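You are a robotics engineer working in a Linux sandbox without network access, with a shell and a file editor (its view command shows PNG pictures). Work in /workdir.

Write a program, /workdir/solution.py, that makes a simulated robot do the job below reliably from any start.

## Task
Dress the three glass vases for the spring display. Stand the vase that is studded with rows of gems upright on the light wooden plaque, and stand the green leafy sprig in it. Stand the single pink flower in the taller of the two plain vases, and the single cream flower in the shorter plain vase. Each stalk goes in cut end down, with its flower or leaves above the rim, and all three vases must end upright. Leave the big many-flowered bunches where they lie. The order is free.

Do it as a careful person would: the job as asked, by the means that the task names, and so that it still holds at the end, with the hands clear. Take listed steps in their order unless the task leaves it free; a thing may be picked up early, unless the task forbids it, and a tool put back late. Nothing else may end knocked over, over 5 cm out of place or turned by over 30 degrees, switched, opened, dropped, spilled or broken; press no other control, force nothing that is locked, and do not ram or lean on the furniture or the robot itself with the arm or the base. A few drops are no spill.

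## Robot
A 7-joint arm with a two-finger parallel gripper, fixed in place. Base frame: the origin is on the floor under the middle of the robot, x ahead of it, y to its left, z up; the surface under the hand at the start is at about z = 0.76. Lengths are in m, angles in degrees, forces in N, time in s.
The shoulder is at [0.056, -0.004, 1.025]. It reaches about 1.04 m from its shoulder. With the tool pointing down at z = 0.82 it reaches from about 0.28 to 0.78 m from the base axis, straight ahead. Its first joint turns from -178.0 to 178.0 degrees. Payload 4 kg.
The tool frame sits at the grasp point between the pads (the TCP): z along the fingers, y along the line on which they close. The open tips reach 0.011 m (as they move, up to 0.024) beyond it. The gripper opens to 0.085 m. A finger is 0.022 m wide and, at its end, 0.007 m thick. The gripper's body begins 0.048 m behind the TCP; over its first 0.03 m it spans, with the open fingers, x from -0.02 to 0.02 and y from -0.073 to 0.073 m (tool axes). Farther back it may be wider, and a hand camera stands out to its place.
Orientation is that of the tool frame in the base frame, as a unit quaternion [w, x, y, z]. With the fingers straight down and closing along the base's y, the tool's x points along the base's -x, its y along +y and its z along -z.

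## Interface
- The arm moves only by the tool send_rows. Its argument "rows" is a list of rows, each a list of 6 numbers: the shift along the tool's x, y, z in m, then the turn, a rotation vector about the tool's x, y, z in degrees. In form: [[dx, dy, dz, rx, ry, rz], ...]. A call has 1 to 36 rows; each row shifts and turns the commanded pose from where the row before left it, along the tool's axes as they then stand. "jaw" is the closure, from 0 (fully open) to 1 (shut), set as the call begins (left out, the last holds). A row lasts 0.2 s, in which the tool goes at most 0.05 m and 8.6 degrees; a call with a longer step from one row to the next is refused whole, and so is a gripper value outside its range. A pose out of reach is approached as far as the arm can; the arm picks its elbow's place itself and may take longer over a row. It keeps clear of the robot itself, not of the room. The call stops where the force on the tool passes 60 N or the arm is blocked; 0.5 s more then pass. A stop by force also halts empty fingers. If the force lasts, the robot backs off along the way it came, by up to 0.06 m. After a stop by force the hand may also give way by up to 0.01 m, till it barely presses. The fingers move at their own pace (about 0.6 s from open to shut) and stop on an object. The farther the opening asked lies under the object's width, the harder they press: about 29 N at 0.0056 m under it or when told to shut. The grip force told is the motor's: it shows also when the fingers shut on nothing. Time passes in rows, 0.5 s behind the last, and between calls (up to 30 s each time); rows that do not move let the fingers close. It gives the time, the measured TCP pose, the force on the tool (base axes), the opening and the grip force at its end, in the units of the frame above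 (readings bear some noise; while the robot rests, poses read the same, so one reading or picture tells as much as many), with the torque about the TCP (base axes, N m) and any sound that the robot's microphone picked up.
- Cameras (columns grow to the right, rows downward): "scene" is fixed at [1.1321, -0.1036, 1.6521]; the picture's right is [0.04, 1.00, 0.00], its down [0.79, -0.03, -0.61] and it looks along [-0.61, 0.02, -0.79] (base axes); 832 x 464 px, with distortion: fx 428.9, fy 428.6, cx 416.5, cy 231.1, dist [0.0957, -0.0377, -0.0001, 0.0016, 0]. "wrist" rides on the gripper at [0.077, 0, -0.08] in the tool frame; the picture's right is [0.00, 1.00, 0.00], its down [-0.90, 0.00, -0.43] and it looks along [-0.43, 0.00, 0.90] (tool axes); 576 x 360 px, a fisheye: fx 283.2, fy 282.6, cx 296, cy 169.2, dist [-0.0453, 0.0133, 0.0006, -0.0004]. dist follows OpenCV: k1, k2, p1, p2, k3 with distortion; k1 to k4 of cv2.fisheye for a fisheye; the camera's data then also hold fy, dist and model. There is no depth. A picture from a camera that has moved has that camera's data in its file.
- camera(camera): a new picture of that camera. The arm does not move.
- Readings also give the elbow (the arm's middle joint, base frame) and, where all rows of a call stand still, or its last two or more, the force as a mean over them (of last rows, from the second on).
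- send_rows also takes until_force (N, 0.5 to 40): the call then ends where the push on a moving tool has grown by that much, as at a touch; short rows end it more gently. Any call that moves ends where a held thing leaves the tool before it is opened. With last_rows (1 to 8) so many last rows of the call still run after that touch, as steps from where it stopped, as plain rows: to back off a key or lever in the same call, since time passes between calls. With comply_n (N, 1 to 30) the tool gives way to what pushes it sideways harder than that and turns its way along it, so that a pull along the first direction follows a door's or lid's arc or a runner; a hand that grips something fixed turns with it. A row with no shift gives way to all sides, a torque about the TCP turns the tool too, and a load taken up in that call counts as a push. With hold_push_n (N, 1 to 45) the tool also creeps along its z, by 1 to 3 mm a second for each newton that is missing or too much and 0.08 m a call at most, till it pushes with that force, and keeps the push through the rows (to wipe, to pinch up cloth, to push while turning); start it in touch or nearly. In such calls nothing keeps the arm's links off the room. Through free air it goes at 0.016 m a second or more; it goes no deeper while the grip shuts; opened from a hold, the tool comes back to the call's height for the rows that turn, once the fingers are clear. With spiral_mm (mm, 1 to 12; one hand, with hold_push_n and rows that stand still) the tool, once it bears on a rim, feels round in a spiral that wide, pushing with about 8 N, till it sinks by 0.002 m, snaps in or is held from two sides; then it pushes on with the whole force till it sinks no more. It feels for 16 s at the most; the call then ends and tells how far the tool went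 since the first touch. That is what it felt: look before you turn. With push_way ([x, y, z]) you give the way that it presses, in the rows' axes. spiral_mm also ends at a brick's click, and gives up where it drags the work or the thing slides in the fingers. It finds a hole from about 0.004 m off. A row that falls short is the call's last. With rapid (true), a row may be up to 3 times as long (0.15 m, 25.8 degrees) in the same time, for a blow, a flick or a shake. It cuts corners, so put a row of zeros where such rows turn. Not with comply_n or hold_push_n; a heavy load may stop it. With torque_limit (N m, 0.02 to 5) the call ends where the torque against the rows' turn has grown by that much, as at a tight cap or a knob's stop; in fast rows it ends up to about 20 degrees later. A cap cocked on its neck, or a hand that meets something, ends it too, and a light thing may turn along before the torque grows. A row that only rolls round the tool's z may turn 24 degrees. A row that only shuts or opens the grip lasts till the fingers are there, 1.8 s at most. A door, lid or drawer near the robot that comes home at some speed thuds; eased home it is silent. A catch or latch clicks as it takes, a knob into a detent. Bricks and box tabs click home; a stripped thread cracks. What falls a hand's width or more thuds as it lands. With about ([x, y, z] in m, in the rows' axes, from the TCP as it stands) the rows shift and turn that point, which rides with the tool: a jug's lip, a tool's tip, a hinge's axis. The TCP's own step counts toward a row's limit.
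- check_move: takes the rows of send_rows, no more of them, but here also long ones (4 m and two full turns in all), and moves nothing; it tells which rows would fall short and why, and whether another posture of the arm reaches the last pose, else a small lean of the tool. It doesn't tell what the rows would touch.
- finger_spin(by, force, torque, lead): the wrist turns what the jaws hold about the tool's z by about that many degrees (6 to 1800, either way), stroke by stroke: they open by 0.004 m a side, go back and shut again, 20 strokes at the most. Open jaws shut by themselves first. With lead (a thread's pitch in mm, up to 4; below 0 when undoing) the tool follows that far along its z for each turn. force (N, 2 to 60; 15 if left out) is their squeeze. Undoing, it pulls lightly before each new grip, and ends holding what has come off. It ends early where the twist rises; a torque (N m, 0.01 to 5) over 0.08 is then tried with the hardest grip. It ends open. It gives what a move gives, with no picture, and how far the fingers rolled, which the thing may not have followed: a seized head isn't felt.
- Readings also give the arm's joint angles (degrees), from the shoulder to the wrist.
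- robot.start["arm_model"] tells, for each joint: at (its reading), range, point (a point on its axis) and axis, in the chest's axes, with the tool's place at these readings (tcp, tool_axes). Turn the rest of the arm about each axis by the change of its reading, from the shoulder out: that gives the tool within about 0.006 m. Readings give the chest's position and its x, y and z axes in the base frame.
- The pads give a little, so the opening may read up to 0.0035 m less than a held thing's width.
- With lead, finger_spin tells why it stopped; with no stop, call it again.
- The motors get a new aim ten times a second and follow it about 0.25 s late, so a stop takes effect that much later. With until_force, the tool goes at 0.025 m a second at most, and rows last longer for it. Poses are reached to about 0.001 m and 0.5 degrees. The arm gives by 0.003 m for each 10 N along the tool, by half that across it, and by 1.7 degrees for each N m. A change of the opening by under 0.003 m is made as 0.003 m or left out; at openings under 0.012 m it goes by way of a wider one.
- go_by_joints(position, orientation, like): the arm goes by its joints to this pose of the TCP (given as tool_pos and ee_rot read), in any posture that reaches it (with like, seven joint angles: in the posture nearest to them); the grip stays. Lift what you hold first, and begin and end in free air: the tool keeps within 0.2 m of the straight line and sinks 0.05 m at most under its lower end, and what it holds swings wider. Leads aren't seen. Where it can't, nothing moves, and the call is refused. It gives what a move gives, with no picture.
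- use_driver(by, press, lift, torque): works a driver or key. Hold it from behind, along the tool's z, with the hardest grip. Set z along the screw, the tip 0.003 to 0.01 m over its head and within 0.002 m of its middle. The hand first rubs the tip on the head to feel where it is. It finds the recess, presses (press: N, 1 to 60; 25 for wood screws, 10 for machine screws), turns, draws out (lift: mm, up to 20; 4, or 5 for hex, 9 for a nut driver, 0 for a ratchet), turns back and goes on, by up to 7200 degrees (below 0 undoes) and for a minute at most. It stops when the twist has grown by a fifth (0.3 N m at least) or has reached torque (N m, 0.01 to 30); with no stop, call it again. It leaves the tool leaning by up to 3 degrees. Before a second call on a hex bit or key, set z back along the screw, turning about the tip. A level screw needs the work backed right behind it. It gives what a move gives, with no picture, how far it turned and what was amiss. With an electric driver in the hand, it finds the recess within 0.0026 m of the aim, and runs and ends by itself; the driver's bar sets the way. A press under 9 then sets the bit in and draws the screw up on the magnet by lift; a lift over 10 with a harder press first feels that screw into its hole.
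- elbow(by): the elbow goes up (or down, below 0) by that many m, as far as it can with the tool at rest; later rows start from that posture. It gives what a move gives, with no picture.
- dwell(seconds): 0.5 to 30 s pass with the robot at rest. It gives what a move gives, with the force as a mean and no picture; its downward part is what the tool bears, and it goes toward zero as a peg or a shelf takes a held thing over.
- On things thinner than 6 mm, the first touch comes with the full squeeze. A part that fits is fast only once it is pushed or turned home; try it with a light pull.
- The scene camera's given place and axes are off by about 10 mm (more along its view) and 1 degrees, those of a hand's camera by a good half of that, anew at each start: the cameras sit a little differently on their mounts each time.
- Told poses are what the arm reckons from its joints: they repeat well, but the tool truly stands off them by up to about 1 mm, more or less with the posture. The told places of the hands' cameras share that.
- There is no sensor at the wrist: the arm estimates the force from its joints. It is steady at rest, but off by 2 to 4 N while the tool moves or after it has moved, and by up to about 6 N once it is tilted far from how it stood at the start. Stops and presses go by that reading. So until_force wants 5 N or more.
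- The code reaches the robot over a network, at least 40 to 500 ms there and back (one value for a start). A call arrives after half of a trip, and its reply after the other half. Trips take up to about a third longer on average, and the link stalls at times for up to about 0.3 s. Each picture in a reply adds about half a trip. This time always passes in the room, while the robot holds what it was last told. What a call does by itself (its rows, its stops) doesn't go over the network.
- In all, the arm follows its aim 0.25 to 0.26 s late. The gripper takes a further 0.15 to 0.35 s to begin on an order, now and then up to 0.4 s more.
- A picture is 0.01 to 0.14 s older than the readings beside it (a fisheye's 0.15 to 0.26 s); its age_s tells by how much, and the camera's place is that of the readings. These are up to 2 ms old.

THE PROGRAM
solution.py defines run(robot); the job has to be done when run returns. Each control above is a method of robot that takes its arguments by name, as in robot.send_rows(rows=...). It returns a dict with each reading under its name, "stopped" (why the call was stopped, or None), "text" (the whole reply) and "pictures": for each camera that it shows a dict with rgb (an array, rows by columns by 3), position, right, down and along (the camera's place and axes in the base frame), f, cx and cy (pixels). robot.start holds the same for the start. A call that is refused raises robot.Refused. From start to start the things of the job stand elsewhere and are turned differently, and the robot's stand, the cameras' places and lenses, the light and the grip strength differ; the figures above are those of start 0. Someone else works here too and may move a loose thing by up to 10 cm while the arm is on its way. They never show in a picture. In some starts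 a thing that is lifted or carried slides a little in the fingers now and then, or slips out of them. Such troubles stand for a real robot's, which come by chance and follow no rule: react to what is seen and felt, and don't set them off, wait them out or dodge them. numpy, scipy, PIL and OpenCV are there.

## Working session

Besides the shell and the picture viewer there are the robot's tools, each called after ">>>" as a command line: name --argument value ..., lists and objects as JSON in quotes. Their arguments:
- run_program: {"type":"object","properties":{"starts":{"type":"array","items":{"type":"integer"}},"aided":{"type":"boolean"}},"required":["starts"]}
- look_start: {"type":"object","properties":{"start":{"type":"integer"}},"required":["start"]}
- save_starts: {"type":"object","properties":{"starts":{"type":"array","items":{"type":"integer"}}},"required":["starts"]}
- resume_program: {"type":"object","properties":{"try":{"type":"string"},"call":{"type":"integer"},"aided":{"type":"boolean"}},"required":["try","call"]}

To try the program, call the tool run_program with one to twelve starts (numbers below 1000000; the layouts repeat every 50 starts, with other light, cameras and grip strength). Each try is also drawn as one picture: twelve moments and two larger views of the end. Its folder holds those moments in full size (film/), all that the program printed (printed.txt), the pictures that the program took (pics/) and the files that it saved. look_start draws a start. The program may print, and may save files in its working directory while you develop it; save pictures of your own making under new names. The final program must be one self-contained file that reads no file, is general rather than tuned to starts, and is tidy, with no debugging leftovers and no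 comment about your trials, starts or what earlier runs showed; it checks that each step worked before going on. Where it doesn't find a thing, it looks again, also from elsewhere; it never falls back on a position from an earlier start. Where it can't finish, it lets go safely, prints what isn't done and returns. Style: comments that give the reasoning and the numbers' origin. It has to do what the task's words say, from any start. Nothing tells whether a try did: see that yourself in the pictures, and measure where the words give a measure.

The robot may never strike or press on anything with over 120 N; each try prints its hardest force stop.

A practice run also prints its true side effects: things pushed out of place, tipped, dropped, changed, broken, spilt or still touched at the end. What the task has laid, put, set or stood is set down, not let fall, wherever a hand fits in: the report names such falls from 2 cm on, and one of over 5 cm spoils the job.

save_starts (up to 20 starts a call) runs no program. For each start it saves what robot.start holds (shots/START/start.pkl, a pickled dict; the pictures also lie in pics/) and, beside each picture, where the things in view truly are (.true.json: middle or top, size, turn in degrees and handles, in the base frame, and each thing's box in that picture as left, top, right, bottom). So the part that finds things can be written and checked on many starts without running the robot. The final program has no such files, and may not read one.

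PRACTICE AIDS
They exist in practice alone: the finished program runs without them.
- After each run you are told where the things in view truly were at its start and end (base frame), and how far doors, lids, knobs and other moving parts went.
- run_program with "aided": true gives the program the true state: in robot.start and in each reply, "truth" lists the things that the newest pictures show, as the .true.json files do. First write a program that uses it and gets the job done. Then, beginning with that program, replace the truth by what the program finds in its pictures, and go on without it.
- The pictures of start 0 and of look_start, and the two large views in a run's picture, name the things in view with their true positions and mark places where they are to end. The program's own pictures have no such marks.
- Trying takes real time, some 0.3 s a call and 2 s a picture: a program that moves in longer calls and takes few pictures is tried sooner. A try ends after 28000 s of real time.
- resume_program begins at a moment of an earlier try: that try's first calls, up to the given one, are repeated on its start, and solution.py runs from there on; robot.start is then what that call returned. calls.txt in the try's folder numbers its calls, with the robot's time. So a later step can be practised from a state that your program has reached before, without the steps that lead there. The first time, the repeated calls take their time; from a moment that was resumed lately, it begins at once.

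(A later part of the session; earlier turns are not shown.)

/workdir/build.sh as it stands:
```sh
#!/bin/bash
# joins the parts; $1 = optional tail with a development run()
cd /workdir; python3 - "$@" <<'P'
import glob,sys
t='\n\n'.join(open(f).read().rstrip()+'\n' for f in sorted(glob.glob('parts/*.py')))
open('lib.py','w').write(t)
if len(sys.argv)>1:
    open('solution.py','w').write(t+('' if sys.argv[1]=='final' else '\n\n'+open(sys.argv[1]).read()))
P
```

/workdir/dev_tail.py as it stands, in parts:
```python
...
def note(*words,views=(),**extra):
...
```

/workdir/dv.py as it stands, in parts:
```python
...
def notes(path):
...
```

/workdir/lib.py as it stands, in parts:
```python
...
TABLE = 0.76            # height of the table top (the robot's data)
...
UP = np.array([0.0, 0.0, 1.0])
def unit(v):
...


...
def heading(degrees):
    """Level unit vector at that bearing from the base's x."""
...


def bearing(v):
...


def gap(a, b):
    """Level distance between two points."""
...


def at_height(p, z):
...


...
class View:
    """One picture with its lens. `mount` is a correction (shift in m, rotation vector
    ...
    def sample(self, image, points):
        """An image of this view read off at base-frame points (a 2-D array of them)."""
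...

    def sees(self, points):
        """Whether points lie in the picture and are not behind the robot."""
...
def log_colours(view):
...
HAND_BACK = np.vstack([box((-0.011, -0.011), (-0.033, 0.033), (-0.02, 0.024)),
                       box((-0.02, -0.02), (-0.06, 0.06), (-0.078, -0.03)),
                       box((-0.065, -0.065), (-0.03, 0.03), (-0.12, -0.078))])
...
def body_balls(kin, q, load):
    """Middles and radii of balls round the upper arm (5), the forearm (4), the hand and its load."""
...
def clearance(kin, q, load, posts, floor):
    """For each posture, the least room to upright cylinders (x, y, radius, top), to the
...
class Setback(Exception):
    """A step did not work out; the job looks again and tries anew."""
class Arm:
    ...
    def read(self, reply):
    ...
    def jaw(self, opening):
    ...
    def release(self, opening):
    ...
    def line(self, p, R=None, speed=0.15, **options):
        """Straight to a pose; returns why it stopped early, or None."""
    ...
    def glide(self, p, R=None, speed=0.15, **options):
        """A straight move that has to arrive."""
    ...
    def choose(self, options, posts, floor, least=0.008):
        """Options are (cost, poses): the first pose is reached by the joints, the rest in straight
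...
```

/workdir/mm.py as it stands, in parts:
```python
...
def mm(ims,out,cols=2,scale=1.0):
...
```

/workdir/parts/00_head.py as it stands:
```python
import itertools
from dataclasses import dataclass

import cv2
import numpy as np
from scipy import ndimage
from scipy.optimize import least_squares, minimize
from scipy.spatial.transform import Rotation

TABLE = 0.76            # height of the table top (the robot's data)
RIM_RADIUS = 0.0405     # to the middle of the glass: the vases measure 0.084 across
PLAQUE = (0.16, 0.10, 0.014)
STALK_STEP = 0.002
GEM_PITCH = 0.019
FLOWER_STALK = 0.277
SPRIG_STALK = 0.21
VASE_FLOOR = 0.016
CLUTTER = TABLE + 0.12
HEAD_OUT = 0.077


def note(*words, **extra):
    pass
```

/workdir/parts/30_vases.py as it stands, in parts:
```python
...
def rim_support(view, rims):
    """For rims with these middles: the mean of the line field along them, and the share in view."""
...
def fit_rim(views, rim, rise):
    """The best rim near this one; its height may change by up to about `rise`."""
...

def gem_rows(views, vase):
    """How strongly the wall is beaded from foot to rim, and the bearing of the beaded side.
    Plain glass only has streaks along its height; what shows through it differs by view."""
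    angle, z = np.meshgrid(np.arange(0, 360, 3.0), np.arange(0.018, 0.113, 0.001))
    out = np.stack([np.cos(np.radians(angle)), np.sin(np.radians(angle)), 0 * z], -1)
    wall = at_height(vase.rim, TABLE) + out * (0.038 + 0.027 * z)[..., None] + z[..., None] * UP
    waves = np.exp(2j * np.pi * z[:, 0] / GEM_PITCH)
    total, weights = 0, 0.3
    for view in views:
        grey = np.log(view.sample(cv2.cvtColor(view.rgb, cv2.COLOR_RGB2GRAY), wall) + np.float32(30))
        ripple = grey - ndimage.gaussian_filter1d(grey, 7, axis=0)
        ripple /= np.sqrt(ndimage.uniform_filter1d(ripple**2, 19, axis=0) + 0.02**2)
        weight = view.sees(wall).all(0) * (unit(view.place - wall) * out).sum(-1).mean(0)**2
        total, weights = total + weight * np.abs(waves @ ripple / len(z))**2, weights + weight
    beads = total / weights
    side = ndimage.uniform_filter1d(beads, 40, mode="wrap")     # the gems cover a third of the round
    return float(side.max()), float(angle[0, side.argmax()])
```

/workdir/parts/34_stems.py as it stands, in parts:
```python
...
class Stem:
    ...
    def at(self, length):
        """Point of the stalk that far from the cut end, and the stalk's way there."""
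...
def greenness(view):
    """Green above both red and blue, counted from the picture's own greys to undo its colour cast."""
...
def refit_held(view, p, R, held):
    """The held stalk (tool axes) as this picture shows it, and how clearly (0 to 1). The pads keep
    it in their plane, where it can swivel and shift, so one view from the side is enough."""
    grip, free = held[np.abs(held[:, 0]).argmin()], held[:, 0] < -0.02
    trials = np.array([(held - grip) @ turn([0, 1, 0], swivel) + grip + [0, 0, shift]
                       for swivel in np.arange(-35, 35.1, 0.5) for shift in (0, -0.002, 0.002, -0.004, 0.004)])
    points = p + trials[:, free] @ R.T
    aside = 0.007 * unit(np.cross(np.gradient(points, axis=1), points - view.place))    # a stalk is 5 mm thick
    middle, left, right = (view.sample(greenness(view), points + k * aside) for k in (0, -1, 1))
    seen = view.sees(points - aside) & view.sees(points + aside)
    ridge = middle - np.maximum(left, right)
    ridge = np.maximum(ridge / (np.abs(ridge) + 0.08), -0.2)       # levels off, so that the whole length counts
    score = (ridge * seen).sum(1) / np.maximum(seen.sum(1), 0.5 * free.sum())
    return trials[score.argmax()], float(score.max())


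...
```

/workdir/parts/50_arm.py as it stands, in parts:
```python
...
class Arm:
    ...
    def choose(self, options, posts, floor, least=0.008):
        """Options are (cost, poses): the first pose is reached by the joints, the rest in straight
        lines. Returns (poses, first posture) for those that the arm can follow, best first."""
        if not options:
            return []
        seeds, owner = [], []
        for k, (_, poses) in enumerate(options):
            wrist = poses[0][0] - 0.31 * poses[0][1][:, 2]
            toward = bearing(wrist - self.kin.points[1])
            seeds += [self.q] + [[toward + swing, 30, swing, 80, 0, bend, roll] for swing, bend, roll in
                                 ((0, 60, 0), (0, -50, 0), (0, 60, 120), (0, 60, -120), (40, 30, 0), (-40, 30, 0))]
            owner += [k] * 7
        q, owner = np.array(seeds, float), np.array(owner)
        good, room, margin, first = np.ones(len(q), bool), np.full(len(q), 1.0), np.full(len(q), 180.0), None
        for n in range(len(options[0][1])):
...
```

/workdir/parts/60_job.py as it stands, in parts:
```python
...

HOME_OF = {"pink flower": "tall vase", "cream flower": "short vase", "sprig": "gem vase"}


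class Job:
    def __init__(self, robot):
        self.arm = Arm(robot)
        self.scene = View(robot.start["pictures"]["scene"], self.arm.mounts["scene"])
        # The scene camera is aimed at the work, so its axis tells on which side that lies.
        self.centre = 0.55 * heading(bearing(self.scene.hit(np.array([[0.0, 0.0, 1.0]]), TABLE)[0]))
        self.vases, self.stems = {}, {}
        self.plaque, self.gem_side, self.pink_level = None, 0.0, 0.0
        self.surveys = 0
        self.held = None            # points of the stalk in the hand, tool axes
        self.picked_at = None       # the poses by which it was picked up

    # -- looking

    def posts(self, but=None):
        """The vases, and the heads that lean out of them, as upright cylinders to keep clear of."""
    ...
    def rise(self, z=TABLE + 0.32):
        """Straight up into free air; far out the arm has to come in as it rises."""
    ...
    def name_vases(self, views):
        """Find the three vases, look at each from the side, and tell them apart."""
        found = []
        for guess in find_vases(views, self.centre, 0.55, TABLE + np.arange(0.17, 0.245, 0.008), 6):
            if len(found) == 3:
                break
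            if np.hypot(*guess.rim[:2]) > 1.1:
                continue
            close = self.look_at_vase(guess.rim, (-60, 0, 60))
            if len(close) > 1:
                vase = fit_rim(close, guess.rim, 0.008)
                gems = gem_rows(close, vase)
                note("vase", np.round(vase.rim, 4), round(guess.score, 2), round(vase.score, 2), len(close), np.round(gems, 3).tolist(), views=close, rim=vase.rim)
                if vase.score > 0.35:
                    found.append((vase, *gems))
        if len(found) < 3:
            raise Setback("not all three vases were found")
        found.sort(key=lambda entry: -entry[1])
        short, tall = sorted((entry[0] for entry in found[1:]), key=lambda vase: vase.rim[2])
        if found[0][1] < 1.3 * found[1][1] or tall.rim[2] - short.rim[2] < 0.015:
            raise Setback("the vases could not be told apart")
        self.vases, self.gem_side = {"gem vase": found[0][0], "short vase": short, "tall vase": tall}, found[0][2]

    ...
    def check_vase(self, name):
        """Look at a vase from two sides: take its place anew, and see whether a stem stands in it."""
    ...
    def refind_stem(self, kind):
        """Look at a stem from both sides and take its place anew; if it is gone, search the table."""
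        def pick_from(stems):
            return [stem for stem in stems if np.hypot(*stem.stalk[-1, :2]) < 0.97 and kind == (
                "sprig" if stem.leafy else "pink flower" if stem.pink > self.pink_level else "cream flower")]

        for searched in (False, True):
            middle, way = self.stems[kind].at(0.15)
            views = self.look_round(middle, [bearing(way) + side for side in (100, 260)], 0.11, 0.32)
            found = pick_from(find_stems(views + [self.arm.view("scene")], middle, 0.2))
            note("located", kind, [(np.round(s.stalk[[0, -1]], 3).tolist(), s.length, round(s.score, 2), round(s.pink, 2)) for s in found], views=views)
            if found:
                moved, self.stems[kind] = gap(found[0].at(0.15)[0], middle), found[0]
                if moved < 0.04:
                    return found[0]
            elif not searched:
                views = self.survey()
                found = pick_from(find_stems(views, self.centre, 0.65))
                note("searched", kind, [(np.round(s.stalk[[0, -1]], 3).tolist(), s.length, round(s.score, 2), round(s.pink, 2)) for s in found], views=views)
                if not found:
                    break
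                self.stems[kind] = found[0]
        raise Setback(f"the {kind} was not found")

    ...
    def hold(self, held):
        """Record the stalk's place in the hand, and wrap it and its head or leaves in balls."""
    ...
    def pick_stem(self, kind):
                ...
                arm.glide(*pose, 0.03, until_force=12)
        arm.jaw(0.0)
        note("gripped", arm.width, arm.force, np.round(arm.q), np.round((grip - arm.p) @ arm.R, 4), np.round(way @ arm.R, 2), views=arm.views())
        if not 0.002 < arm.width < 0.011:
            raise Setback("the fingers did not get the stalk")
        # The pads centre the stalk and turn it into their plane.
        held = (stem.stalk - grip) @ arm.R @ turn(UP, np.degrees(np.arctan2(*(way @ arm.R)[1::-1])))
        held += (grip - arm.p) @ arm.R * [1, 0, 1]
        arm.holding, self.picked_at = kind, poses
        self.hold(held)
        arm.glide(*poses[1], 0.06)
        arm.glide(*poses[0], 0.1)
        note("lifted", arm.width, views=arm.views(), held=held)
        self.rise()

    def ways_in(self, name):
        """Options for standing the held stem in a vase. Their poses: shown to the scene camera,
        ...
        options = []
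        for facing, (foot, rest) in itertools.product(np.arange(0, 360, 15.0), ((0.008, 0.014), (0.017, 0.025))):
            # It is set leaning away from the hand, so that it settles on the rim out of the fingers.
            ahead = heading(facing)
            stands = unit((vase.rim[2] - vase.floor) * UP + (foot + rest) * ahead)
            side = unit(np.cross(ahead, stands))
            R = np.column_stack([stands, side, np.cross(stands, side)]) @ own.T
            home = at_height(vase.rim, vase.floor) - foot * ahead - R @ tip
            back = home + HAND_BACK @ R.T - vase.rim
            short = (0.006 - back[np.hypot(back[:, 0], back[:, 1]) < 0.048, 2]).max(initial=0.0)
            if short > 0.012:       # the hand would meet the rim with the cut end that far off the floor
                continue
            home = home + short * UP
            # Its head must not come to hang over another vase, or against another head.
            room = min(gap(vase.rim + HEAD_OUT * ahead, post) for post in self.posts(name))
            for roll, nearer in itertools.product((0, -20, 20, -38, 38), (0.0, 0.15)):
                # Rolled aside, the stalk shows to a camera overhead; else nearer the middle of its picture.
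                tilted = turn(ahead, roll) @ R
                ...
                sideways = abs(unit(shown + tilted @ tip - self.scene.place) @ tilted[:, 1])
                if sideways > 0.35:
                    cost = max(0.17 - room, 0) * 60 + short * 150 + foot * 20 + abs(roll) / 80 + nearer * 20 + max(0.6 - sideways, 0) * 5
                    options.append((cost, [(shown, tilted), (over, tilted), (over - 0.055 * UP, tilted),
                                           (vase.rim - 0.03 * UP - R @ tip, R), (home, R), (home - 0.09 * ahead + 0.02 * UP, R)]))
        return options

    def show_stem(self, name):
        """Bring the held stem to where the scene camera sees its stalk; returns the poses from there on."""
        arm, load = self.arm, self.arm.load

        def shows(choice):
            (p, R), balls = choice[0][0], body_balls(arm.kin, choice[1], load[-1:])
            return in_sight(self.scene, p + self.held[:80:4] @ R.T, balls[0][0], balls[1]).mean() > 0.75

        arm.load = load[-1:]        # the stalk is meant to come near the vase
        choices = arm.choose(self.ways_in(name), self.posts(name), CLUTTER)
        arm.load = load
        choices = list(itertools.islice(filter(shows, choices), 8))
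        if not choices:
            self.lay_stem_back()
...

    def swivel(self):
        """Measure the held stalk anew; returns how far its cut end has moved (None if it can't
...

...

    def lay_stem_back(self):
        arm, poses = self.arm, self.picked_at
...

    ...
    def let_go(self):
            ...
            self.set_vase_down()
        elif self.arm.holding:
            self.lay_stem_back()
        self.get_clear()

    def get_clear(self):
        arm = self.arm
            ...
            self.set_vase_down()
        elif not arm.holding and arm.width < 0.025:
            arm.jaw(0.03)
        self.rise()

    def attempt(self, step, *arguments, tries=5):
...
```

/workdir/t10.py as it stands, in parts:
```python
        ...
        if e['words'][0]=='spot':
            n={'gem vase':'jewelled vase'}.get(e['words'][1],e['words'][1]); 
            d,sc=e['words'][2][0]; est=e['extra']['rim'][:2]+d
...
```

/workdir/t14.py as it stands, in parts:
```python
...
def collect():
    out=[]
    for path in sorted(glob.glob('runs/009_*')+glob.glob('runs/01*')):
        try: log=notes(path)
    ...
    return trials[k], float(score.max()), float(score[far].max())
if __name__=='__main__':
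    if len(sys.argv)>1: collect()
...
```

View /workdir/v/a.png

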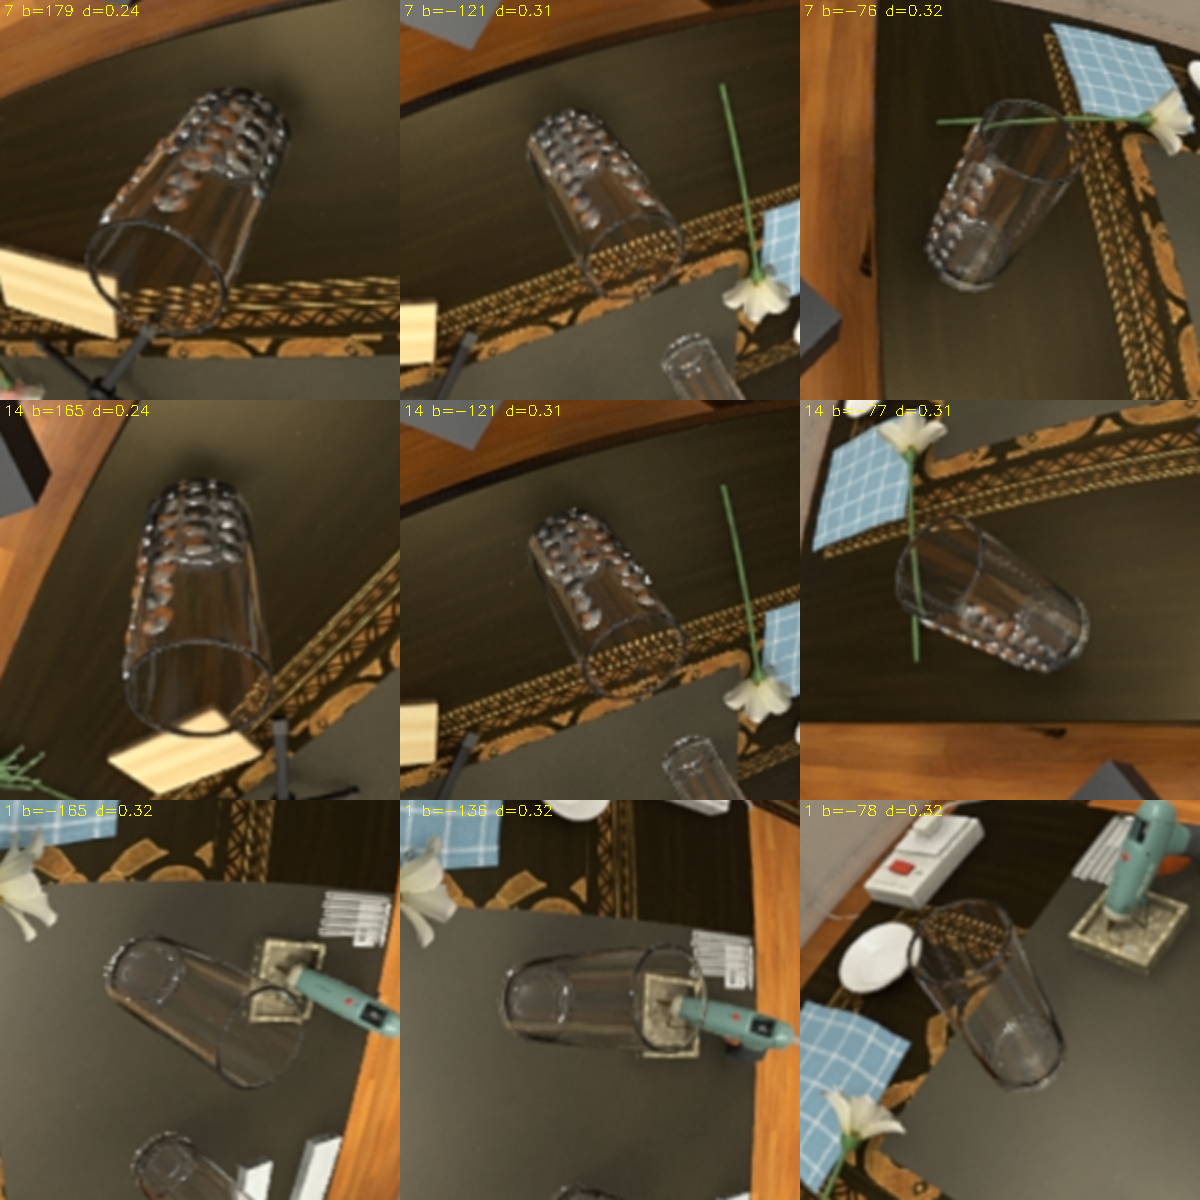

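```bash
cd /workdir; cat > t16.py <<'E'
from dv import *
import sys
def collect():
    out=[]
    for path in sorted(glob.glob('runs/00[789]_*')+glob.glob('runs/01*')):
        try: log=notes(path)
        except Exception as ex: print(path,ex); continue
        for i,e in enumerate(log):
            if e['words'][0]=='vase' and 'rim' in e['extra'] and e['words'][3]>0.35:
                t=e['truth']['jewelled vase']; rim=e['extra']['rim']
                out.append((path[5:],i,[(dict(v.lens,rgb=v.rgb),v.clear,v.mount) for v in e['views']],rim,gap(t[0],rim)<0.02,t[1]))
    pickle.dump(out,open('gem_set.pkl','wb'))
def load():
    S=[]
    for name,i,vs,rim,gem,yaw in pickle.load(open('gem_set.pkl','rb')):
        views=[]
        for lens,clear,mount in vs:
            v=View(lens,mount); v.clear=clear; views.append(v)
        S.append((name,i,views,rim,gem,yaw))
    return S
if __name__=='__main__':
    collect(); S=load(); print(len(S),sum(s[4] for s in S))
    print('gem z',np.round(sorted(s[3][2] for s in S if s[4]),4)); print('short z',np.round(sorted(s[3][2] for s in S if not s[4] and s[3][2]<0.97),4))
    ims=[]
    for name,i,views,rim,gem,yaw in [s for s in S if s[4]][::2]:
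        angle, z = np.meshgrid(yaw+np.arange(0, 360, 1.0), np.arange(0.185, 0, -0.001))
        out = np.stack([np.cos(np.radians(angle)), np.sin(np.radians(angle)), 0 * z], -1)
        wall = at_height(rim, TABLE) + out * (0.036 + 0.027 * z)[..., None] + z[..., None] * UP
        for v in views[:3]:
            im=v.sample(v.rgb[:,:,::-1].copy(),wall); near=int((bearing(v.place-rim)-yaw)%360); cv2.line(im,(near,0),(near,15),(0,0,255),2)
            cv2.putText(im,name[4:],(3,12),0,0.4,(0,255,255),1); ims.append(im)
        ims+= [np.zeros_like(im)]*(3-len(views))
    mm(ims[:24],'v/a.png',3,1.0)
E
python3 t16.py
```

```text
runs/008_start0 Ran out of input
runs/008_start21 Ran out of input
runs/008_start22 Ran out of input
runs/008_start3 Ran out of input
45 15
gem z [0.9398 0.9398 0.9412 0.9413 0.9413 0.9415 0.9418 0.9422 0.9425 0.9432
 0.9437 0.9438 0.9443 0.9445 0.947 ]
short z [0.9467 0.9468 0.947  0.9473 0.948  0.9483 0.9485 0.9487 0.9487 0.9488
 0.949  0.9495 0.9498 0.9498 0.95  ]
```

View /workdir/v/a.png

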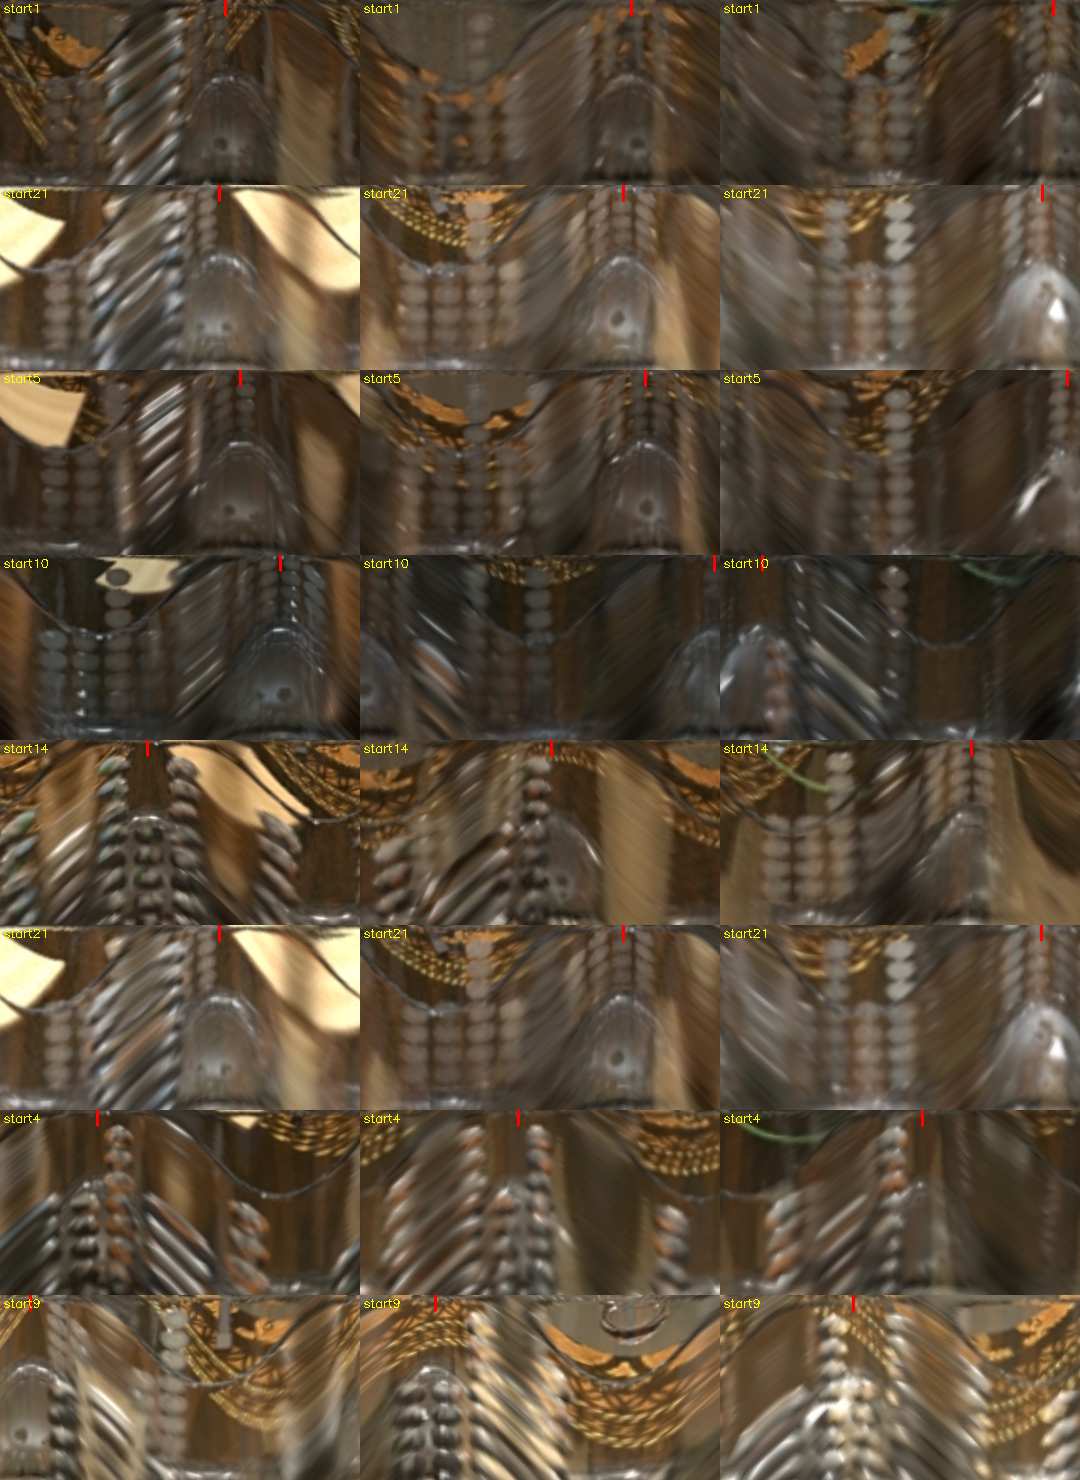

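```bash
cd /workdir; cat > t17.py <<'E'
from t16 import *
S=load()
def unwrap(views,rim,z0,z1,dr):
    angle, z = np.meshgrid(np.arange(0, 360, 3.0), np.arange(z0, z1, 0.001))
    out = np.stack([np.cos(np.radians(angle)), np.sin(np.radians(angle)), 0 * z], -1)
    wall = at_height(rim, TABLE) + out * (0.038+dr + 0.027 * z)[..., None] + z[..., None] * UP
    for view in views:
        grey = np.log(view.sample(cv2.cvtColor(view.rgb, cv2.COLOR_RGB2GRAY), wall) + np.float32(30))
        yield grey, view.sees(wall).all(0), (unit(view.place - wall) * out).sum(-1).mean(0)
def score(views,rim,mode,P=19,sig=7,floor=0.02,z0=0.018,z1=0.113,dr=0,wpow=2,win=40):
    total,weights=0,0.3
    for grey,seen,face in unwrap(views,rim,z0,z1,dr):
        rip=grey-ndimage.gaussian_filter1d(grey,sig,axis=0)
        rip/=np.sqrt(ndimage.uniform_filter1d(rip**2,19,axis=0)+floor**2)
        z=np.arange(len(rip))
        if mode=='f1': b=np.abs(np.exp(2j*np.pi*z/P)@rip/len(z))**2
        elif mode=='f12': b=sum(np.abs(np.exp(2j*np.pi*k*z/P)@rip/len(z))**2 for k in (1,2))
        elif mode=='ac': b=np.mean([(rip[l:]*rip[:-l]).mean(0) for l in (round(P),round(2*P))],0)
        elif mode=='ac1': b=(rip[P:]*rip[:-P]).mean(0)
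        w=seen*np.abs(face)**wpow
        total,weights=total+w*b,weights+w
    side=ndimage.uniform_filter1d(total/weights,win,mode='wrap')
    return side.max(),3*side.argmax()
def test(**k):
    r=np.array([score(s[2],s[3],**k) for s in S]); g=np.array([s[4] for s in S]); yaw=np.array([s[5] for s in S])
    a,b=r[g,0],r[~g,0]; off=(r[g,1]-yaw[g]-117+180)%360-180
    print(k,'gem %.3f %.3f med %.3f | plain %.3f %.3f med %.3f | d=%.1f side err %.0f'%(*np.sort(a)[:2],np.median(a),*np.sort(b)[-2:],np.median(b),(a.mean()-b.mean())/(a.std()+b.std()),np.abs(off).max()))
if __name__=='__main__':
    for P in (18,19,20,21): test(mode='f1',P=P); test(mode='f12',P=P,sig=5); test(mode='ac',P=P,sig=3)
    for sig in (2,3,5): 
        for floor in (0.005,0.01,0.03): test(mode='ac',P=20,sig=sig,floor=floor)
    for wpow in (0,1): test(mode='ac',P=20,sig=3,floor=0.01,wpow=wpow)
E
python3 t17.py
```

```text
{'mode': 'f1', 'P': 18} gem 0.022 0.027 med 0.042 | plain 0.027 0.032 med 0.021 | d=1.4 side err 114
{'mode': 'f12', 'P': 18, 'sig': 5} gem 0.026 0.030 med 0.050 | plain 0.031 0.035 med 0.025 | d=1.4 side err 141
{'mode': 'ac', 'P': 18, 'sig': 3} gem -0.009 -0.005 med 0.026 | plain 0.012 0.018 med 0.004 | d=0.7 side err 144
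{'mode': 'f1', 'P': 19} gem 0.034 0.037 med 0.060 | plain 0.032 0.034 med 0.023 | d=1.9 side err 94
{'mode': 'f12', 'P': 19, 'sig': 5} gem 0.039 0.042 med 0.065 | plain 0.033 0.036 med 0.026 | d=1.9 side err 94
{'mode': 'ac', 'P': 19, 'sig': 3} gem 0.021 0.026 med 0.057 | plain 0.012 0.017 med 0.004 | d=1.7 side err 48
{'mode': 'f1', 'P': 20} gem 0.066 0.074 med 0.101 | plain 0.034 0.036 med 0.025 | d=2.9 side err 24
{'mode': 'f12', 'P': 20, 'sig': 5} gem 0.058 0.074 med 0.104 | plain 0.037 0.038 med 0.027 | d=2.9 side err 27
{'mode': 'ac', 'P': 20, 'sig': 3} gem 0.032 0.045 med 0.110 | plain 0.010 0.011 med 0.003 | d=2.8 side err 27
{'mode': 'f1', 'P': 21} gem 0.067 0.089 med 0.121 | plain 0.034 0.038 med 0.026 | d=3.2 side err 24
{'mode': 'f12', 'P': 21, 'sig': 5} gem 0.059 0.086 med 0.127 | plain 0.038 0.039 med 0.029 | d=3.1 side err 24
{'mode': 'ac', 'P': 21, 'sig': 3} gem 0.034 0.053 med 0.147 | plain 0.010 0.012 med 0.003 | d=2.5 side err 24
{'mode': 'ac', 'P': 20, 'sig': 2, 'floor': 0.005} gem 0.049 0.050 med 0.123 | plain 0.017 0.017 med 0.007 | d=2.4 side err 27
{'mode': 'ac', 'P': 20, 'sig': 2, 'floor': 0.01} gem 0.028 0.038 med 0.099 | plain 0.010 0.010 med 0.004 | d=2.6 side err 27
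{'mode': 'ac', 'P': 20, 'sig': 2, 'floor': 0.03} gem 0.006 0.014 med 0.042 | plain 0.003 0.004 med 0.001 | d=2.4 side err 105
{'mode': 'ac', 'P': 20, 'sig': 3, 'floor': 0.005} gem 0.071 0.080 med 0.168 | plain 0.024 0.028 med 0.009 | d=2.5 side err 27
{'mode': 'ac', 'P': 20, 'sig': 3, 'floor': 0.01} gem 0.059 0.062 med 0.148 | plain 0.017 0.020 med 0.006 | d=2.6 side err 27
{'mode': 'ac', 'P': 20, 'sig': 3, 'floor': 0.03} gem 0.019 0.032 med 0.084 | plain 0.007 0.008 med 0.002 | d=2.7 side err 39
{'mode': 'ac', 'P': 20, 'sig': 5, 'floor': 0.005} gem 0.102 0.103 med 0.210 | plain 0.033 0.036 med 0.013 | d=2.6 side err 27
{'mode': 'ac', 'P': 20, 'sig': 5, 'floor': 0.01} gem 0.091 0.097 med 0.204 | plain 0.027 0.027 med 0.009 | d=2.7 side err 27
{'mode': 'ac', 'P': 20, 'sig': 5, 'floor': 0.03} gem 0.047 0.068 med 0.143 | plain 0.014 0.016 med 0.004 | d=2.9 side err 27
{'mode': 'ac', 'P': 20, 'sig': 3, 'floor': 0.01, 'wpow': 0} gem 0.040 0.052 med 0.145 | plain 0.033 0.036 med 0.016 | d=2.1 side err 27
{'mode': 'ac', 'P': 20, 'sig': 3, 'floor': 0.01, 'wpow': 1} gem 0.063 0.065 med 0.168 | plain 0.024 0.024 med 0.008 | d=2.6 side err 27
```

```bash
cd /workdir; cat > t18.py <<'E'
from t17 import *
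for P in (20.5,21,21.5,22): test(mode='ac',P=P,sig=5,floor=0.01)
for P in (21,22): test(mode='ac1',P=P,sig=5,floor=0.01)
for z0,z1 in ((0.01,0.115),(0.01,0.14),(0.015,0.17)): test(mode='ac',P=21,sig=5,floor=0.01,z0=z0,z1=z1)
for dr in (-0.003,0.003): test(mode='ac',P=21,sig=5,floor=0.01,dr=dr)
test(mode='ac',P=21,sig=7,floor=0.01)
E
python3 t18.py
```

```text
{'mode': 'ac', 'P': 20.5, 'sig': 5, 'floor': 0.01} gem 0.092 0.107 med 0.207 | plain 0.026 0.026 med 0.009 | d=2.9 side err 27
{'mode': 'ac', 'P': 21, 'sig': 5, 'floor': 0.01} gem 0.092 0.114 med 0.223 | plain 0.024 0.028 med 0.011 | d=2.9 side err 24
{'mode': 'ac', 'P': 21.5, 'sig': 5, 'floor': 0.01} gem 0.081 0.115 med 0.256 | plain 0.026 0.029 med 0.012 | d=2.6 side err 24
{'mode': 'ac', 'P': 22, 'sig': 5, 'floor': 0.01} gem 0.075 0.111 med 0.268 | plain 0.026 0.029 med 0.011 | d=2.4 side err 24
{'mode': 'ac1', 'P': 21, 'sig': 5, 'floor': 0.01} gem 0.108 0.134 med 0.257 | plain 0.036 0.041 med 0.015 | d=3.0 side err 48
{'mode': 'ac1', 'P': 22, 'sig': 5, 'floor': 0.01} gem 0.101 0.120 med 0.280 | plain 0.037 0.050 med 0.018 | d=2.7 side err 24
{'mode': 'ac', 'P': 21, 'sig': 5, 'floor': 0.01, 'z0': 0.01, 'z1': 0.115} gem 0.091 0.093 med 0.210 | plain 0.019 0.022 med 0.008 | d=3.1 side err 24
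{'mode': 'ac', 'P': 21, 'sig': 5, 'floor': 0.01, 'z0': 0.01, 'z1': 0.14} gem 0.059 0.090 med 0.190 | plain 0.019 0.022 med 0.007 | d=2.9 side err 23
{'mode': 'ac', 'P': 21, 'sig': 5, 'floor': 0.01, 'z0': 0.015, 'z1': 0.17} gem 0.073 0.104 med 0.179 | plain 0.020 0.020 med 0.008 | d=3.1 side err 42
{'mode': 'ac', 'P': 21, 'sig': 5, 'floor': 0.01, 'dr': -0.003} gem 0.078 0.094 med 0.209 | plain 0.025 0.034 med 0.015 | d=2.6 side err 24
{'mode': 'ac', 'P': 21, 'sig': 5, 'floor': 0.01, 'dr': 0.003} gem 0.093 0.131 med 0.236 | plain 0.020 0.021 med 0.008 | d=3.1 side err 24
{'mode': 'ac', 'P': 21, 'sig': 7, 'floor': 0.01} gem 0.098 0.133 med 0.238 | plain 0.025 0.027 med 0.006 | d=3.0 side err 24
```

```bash
cd /workdir; python3 - <<'E'
import re
def sub(f,a,b):
    s=open(f).read(); assert s.count(a)==1,(f,a,s.count(a)); open(f,'w').write(s.replace(a,b))
f='parts/30_vases.py'
s=open(f).read(); i=s.index('def gem_rows')
open(f,'w').write(s[:i]+'''def gem_rows(views, vase):
    """How strongly the wall repeats itself from one row of gems to the next (gems 0.1 and more,
    plain glass under 0.03), and the bearing of the studded side."""
    angle, z = np.meshgrid(np.arange(0, 360, 3.0), np.arange(0.018, 0.113, 0.001))
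    out = np.stack([np.cos(np.radians(angle)), np.sin(np.radians(angle)), 0 * z], -1)
    wall = at_height(vase.rim, TABLE) + out * (0.040 + 0.027 * z)[..., None] + z[..., None] * UP   # it flares a little
    pitch, total, weights = round(GEM_PITCH / 0.001), 0, 0.3
    for view in views:
        grey = np.log(view.sample(cv2.cvtColor(view.rgb, cv2.COLOR_RGB2GRAY), wall) + np.float32(30))
        ripple = grey - ndimage.gaussian_filter1d(grey, pitch / 3, axis=0)
        ripple /= np.sqrt(ndimage.uniform_filter1d(ripple**2, pitch, axis=0) + 0.01**2)
        repeats = np.mean([(ripple[lag:] * ripple[:-lag]).mean(0) for lag in (pitch, 2 * pitch)], 0)
        weight = view.sees(wall).all(0) * (unit(view.place - wall) * out).sum(-1).mean(0)**2    # face on counts most
        total, weights = total + weight * repeats, weights + weight
    side = ndimage.uniform_filter1d(total / weights, 40, mode="wrap")     # the gems cover a third of the round
    return float(side.max()), float(angle[0, side.argmax()])
''')
sub('parts/00_head.py','GEM_PITCH = 0.019','GEM_PITCH = 0.021')
f='parts/34_stems.py'
sub(f,'''    middle, left, right = (view.sample(greenness(view), points + k * aside) for k in (0, -1, 1))
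    seen = view.sees(points - aside) & view.sees(points + aside)
    ridge = middle - np.maximum(left, right)
    ridge = np.maximum(ridge / (np.abs(ridge) + 0.08), -0.2)       # levels off, so that the whole length counts
''','''    seen, ridge = view.sees(points - aside) & view.sees(points + aside), -np.inf
    # It is greener than what lies behind it, or, seen against the light, darker.
    for image in (greenness(view) / 0.08, -log_colours(view)[0] / 0.3):
        middle, left, right = (view.sample(image, points + k * aside) for k in (0, -1, 1))
        ridge = np.maximum(ridge, middle - np.maximum(left, right))
    ridge = np.maximum(ridge / (np.abs(ridge) + 1), -0.2)       # levels off, so that the whole length counts
''')
f='parts/60_job.py'
sub(f,'if found[0][1] < 1.3 * found[1][1] or','if found[0][1] < max(0.05, 2 * found[1][1]) or')
sub(f,'''        self.picked_at = None       # the poses by which it was picked up
''','''        self.picked_at = None       # the poses by which it was picked up
        self.blind = []             # hand poses in which the scene camera could not make it out
        self.way_out = []           # poses that draw it out of a vase again
''')
sub(f,'''        arm.holding, self.picked_at = kind, poses
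''','''        arm.holding, self.picked_at, self.blind = kind, poses, []
''')
sub(f,'''            back = home + HAND_BACK @ R.T - vase.rim
            short = (0.006 - back[np.hypot(back[:, 0], back[:, 1]) < 0.048, 2]).max(initial=0.0)
            if short > 0.012:       # the hand would meet the rim with the cut end that far off the floor
                continue
''','''            short = stop_short(vase, home, R)
            if short > 0.012:
                continue
''')
sub(f,'''                if sideways > 0.35:
                    cost = max(0.17 - room, 0) * 60 + short * 150 + foot * 20 + abs(roll) / 80 + nearer * 20 + max(0.6 - sideways, 0) * 5
''','''                if sideways > 0.35:
                    cost = max(0.17 - room, 0) * 60 + short * 150 + foot * 20 + abs(roll) / 80 + nearer * 20 + max(0.6 - sideways, 0) * 5
                    cost += sum(max(4 - 30 * np.linalg.norm(shown - p) - 3 * np.linalg.norm(tilted - axes), 0) for p, axes in self.blind)
''')
s=open(f).read(); i=s.index('    def swivel(self)'); j=s.index('    def lay_stem_back')
s=s[:i]+'''    def swivel(self, view, poses):
        """Measure the held stalk anew. Returns how far its cut end has moved (None if it can't be
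        made out), and the hand poses that now put the stalk where the given ones were meant to."""
        old = self.held
        new, score = refit_held(view, self.arm.p, self.arm.R, old)
        note("swivel", round(score, 2), np.round(new[0] - old[0], 3), np.round(self.arm.q), views=[view], held=old)
        if score < 0.3:
            return None, poses
        self.hold(new)
        undo = Rotation.align_vectors(*([[0, 1, 0], unit(held[-1] - held[0])] for held in (old, new)))[0].as_matrix()
        return float(np.linalg.norm(new[0] - old[0])), [(p + R @ (old[0] - undo @ new[0]), R @ undo) for p, R in poses]

    def vase_moved(self, name, view):
        """Whether this picture shows the place of the vase's rim, but no rim there."""
        rim = self.vases[name].rim
        seen, share = fit_rim([view], rim, 0), rim_support(view, rim[None])[1][0]
        note("rim", np.round(seen.rim - rim, 3), round(seen.score, 2), round(share, 2))
        return share > 0.6 and (seen.score < 0.25 or gap(seen.rim, rim) > 0.009)

    def aim_stem(self, name):
        """Show the held stem till its stalk and the vase are both where they are thought to be;
        returns the poses from over the mouth on."""
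        arm, doubted = self.arm, False
        for _ in range(6):
            poses = self.show_stem(name)
            view = arm.view("scene")
            moved, poses = self.swivel(view, poses[1:])
            if moved is None:
                self.blind.append((arm.p, arm.R))
            elif not doubted and self.vase_moved(name, view):
                before = self.vases[name].rim
                doubted = gap(self.check_vase(name).rim, before) < 0.006     # this camera just can't see it
            elif moved < 0.007:
                return poses, doubted
        raise Setback(f"the {arm.holding} could not be aimed at the {name}")

    def stand_stem(self, kind):
        """Lower the stem into its vase till the cut end touches the floor, and let it lean on the rim."""
        arm, name = self.arm, HOME_OF[kind]
        if arm.holding != kind:
            if self.check_vase(name).leaning is not None:
                return
            self.pick_stem(kind)
        (over, dipped, *onward), hidden = self.aim_stem(name)
        vase = self.vases[name]
        arm.glide(*over, 0.08)
        self.way_out = [over]
        arm.glide(*dipped, 0.025, until_force=7)
        view = arm.view("scene")
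        moved, (righted, (home, R), (away, _)) = self.swivel(view, onward)
        short = stop_short(vase, home, R)
        if not hidden and self.vase_moved(name, view):
            raise Setback(f"the {name} is no longer where it was")
        if (moved or 0) > 0.028 or short > 0.008 or not arm.choose([(0.0, [righted, (home, R), (away, R)])], self.posts(name), CLUTTER - 0.02, -0.02):
            raise Setback(f"the {kind} slid in the fingers at the vase's mouth")
        self.way_out = [righted, dipped, over]
        arm.glide(*righted, 0.06)
        arm.glide(home + 0.02 * UP, R, 0.025, until_force=8)
        stopped = arm.line(home + (short - 0.003) * UP, R, 0.007, until_force=6)
        note("home", bool(stopped), np.round(arm.p - home, 4), short, arm.force, views=arm.views())
        arm.release(0.05)
        vase.leaning = bearing(home - away)
        arm.glide(away, R, 0.06)
        self.way_out = []
        arm.line(away - 0.05 * heading(vase.leaning) + 0.16 * UP, R)
        if self.check_vase(name).leaning is None:
            raise Setback(f"the {kind} does not stand in the {name}")

'''+s[j:]
open(f,'w').write(s)
sub(f,'''        elif self.arm.holding:
            self.lay_stem_back()
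        self.get_clear()
''','''        elif self.arm.holding:
            self.get_clear()
            self.lay_stem_back()
        self.get_clear()
''')
sub(f,'''        elif not arm.holding and arm.width < 0.025:
            arm.jaw(0.03)
        self.rise()
''','''        elif arm.holding:
            while self.way_out:         # a sideways push of the stalk would tip the vase
                arm.line(*self.way_out[0], 0.05)
                del self.way_out[0]
        else:
            arm.jaw(max(arm.width, 0.03))
            if self.way_out:            # out from under the head
                self.way_out = []
                arm.line(arm.p - 0.08 * arm.R[:, 2] * [1, 1, 0] + 0.01 * UP, speed=0.06)
        self.rise()
''')
sub(f,'''HOME_OF = {"pink flower": "tall vase", "cream flower": "short vase", "sprig": "gem vase"}
''','''HOME_OF = {"pink flower": "tall vase", "cream flower": "short vase", "sprig": "gem vase"}


def stop_short(vase, p, R):
    """How far above this pose the hand has to stay for its underside to clear the rim by 6 mm."""
    back = p + HAND_BACK @ R.T - vase.rim
    return (0.006 - back[np.hypot(back[:, 0], back[:, 1]) < 0.048, 2]).max(initial=0.0)
''')
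sub(f,'''            if found:
                moved, self.stems[kind]''','''            if found:
                found.sort(key=lambda stem: gap(stem.at(0.15)[0], middle) > 0.02)
                moved, self.stems[kind]''')
E
./build.sh dev_tail.py; grep -n "clearance(\|def choose" parts/*.py
```

```text
parts/45_body.py:39:def clearance(kin, q, load, posts, floor):
parts/50_arm.py:75:    def choose(self, options, posts, floor, least=0.008):
parts/50_arm.py:98:                room = np.minimum(room, clearance(self.kin, posture, self.load, posts, floor))
parts/50_arm.py:111:            return clearance(self.kin, steps.reshape(-1, 7), self.load, posts, CLUTTER).reshape(len(a), -1).min(1)
parts/50_arm.py:114:        wanted = min(0.05, clearance(self.kin, ends, self.load, posts, CLUTTER).min() - 0.004)
```

```bash
cd /workdir; python3 - <<'E'
def sub(f,a,b,n=1):
    s=open(f).read(); assert s.count(a)==n,(f,a,s.count(a)); open(f,'w').write(s.replace(a,b))
f='parts/50_arm.py'
sub(f,'def choose(self, options, posts, floor, least=0.008):','def choose(self, options, posts, floor, least=0.008, load=None):')
sub(f,'''        seeds, owner = [], []
''','''        load, seeds, owner = self.load if load is None else load, [], []
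''')
sub(f,'clearance(self.kin, posture, self.load, posts, floor))','clearance(self.kin, posture, load, posts, floor))')
f='parts/60_job.py'
sub(f,'''        arm, load = self.arm, self.arm.load

        def shows(choice):
            (p, R), balls = choice[0][0], body_balls(arm.kin, choice[1], load[-1:])''','''        arm, head = self.arm, self.arm.load[-1:]        # the stalk itself is meant to come near the vase

        def shows(choice):
            (p, R), balls = choice[0][0], body_balls(arm.kin, choice[1], head)''')
sub(f,'''        arm.load = load[-1:]        # the stalk is meant to come near the vase
        choices = arm.choose(self.ways_in(name), self.posts(name), CLUTTER)
        arm.load = load
''','''        choices = arm.choose(self.ways_in(name), self.posts(name), CLUTTER, load=head)
''')
sub(f,'''        short = stop_short(vase, home, R)
        if not hidden and''','''        short = stop_short(vase, home, R)
        onward = [(0.0, [(arm.p, arm.R), righted, (home, R), (away, R)])]
        postures = [q for _, q in arm.choose(onward, self.posts(name), CLUTTER - 0.02, 0.0, arm.load[-1:])]
        if not faint and''')
sub(f,'''        if (moved or 0) > 0.028 or short > 0.008 or not arm.choose([(0.0, [righted, (home, R), (away, R)])], self.posts(name), CLUTTER - 0.02, -0.02):
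''','''        if (moved or 0) > 0.028 or short > 0.008 or not any(np.allclose(q, arm.q, atol=10) for q in postures):
''')
sub(f,'(over, dipped, *onward), hidden =','(over, dipped, *onward), faint =')
s=open(f).read(); open(f,'w').write(s.replace('doubted','faint'))
E
./build.sh dev_tail.py; grep -h "\] rim " runs/009*/notes.txt runs/010*/notes.txt | sed 's/TRUTH.*//;s/INHAND.*//' | awk '{print $(NF-1)"/"$NF}' | sort -n | tr '\n' ' '
```

```text
0.37/1.0 0.46/1.0 0.5/1.0 0.51/1.0 0.51/1.0 0.52/1.0 0.53/1.0 0.56/1.0 0.56/1.0 0.58/1.0 0.59/1.0 0.61/1.0 0.61/1.0 0.61/1.0 0.62/1.0 0.65/1.0 0.65/1.0 0.67/1.0 0.71/1.0 0.73/1.0 0.78/1.0 0.78/1.0 0.78/1.0 
```

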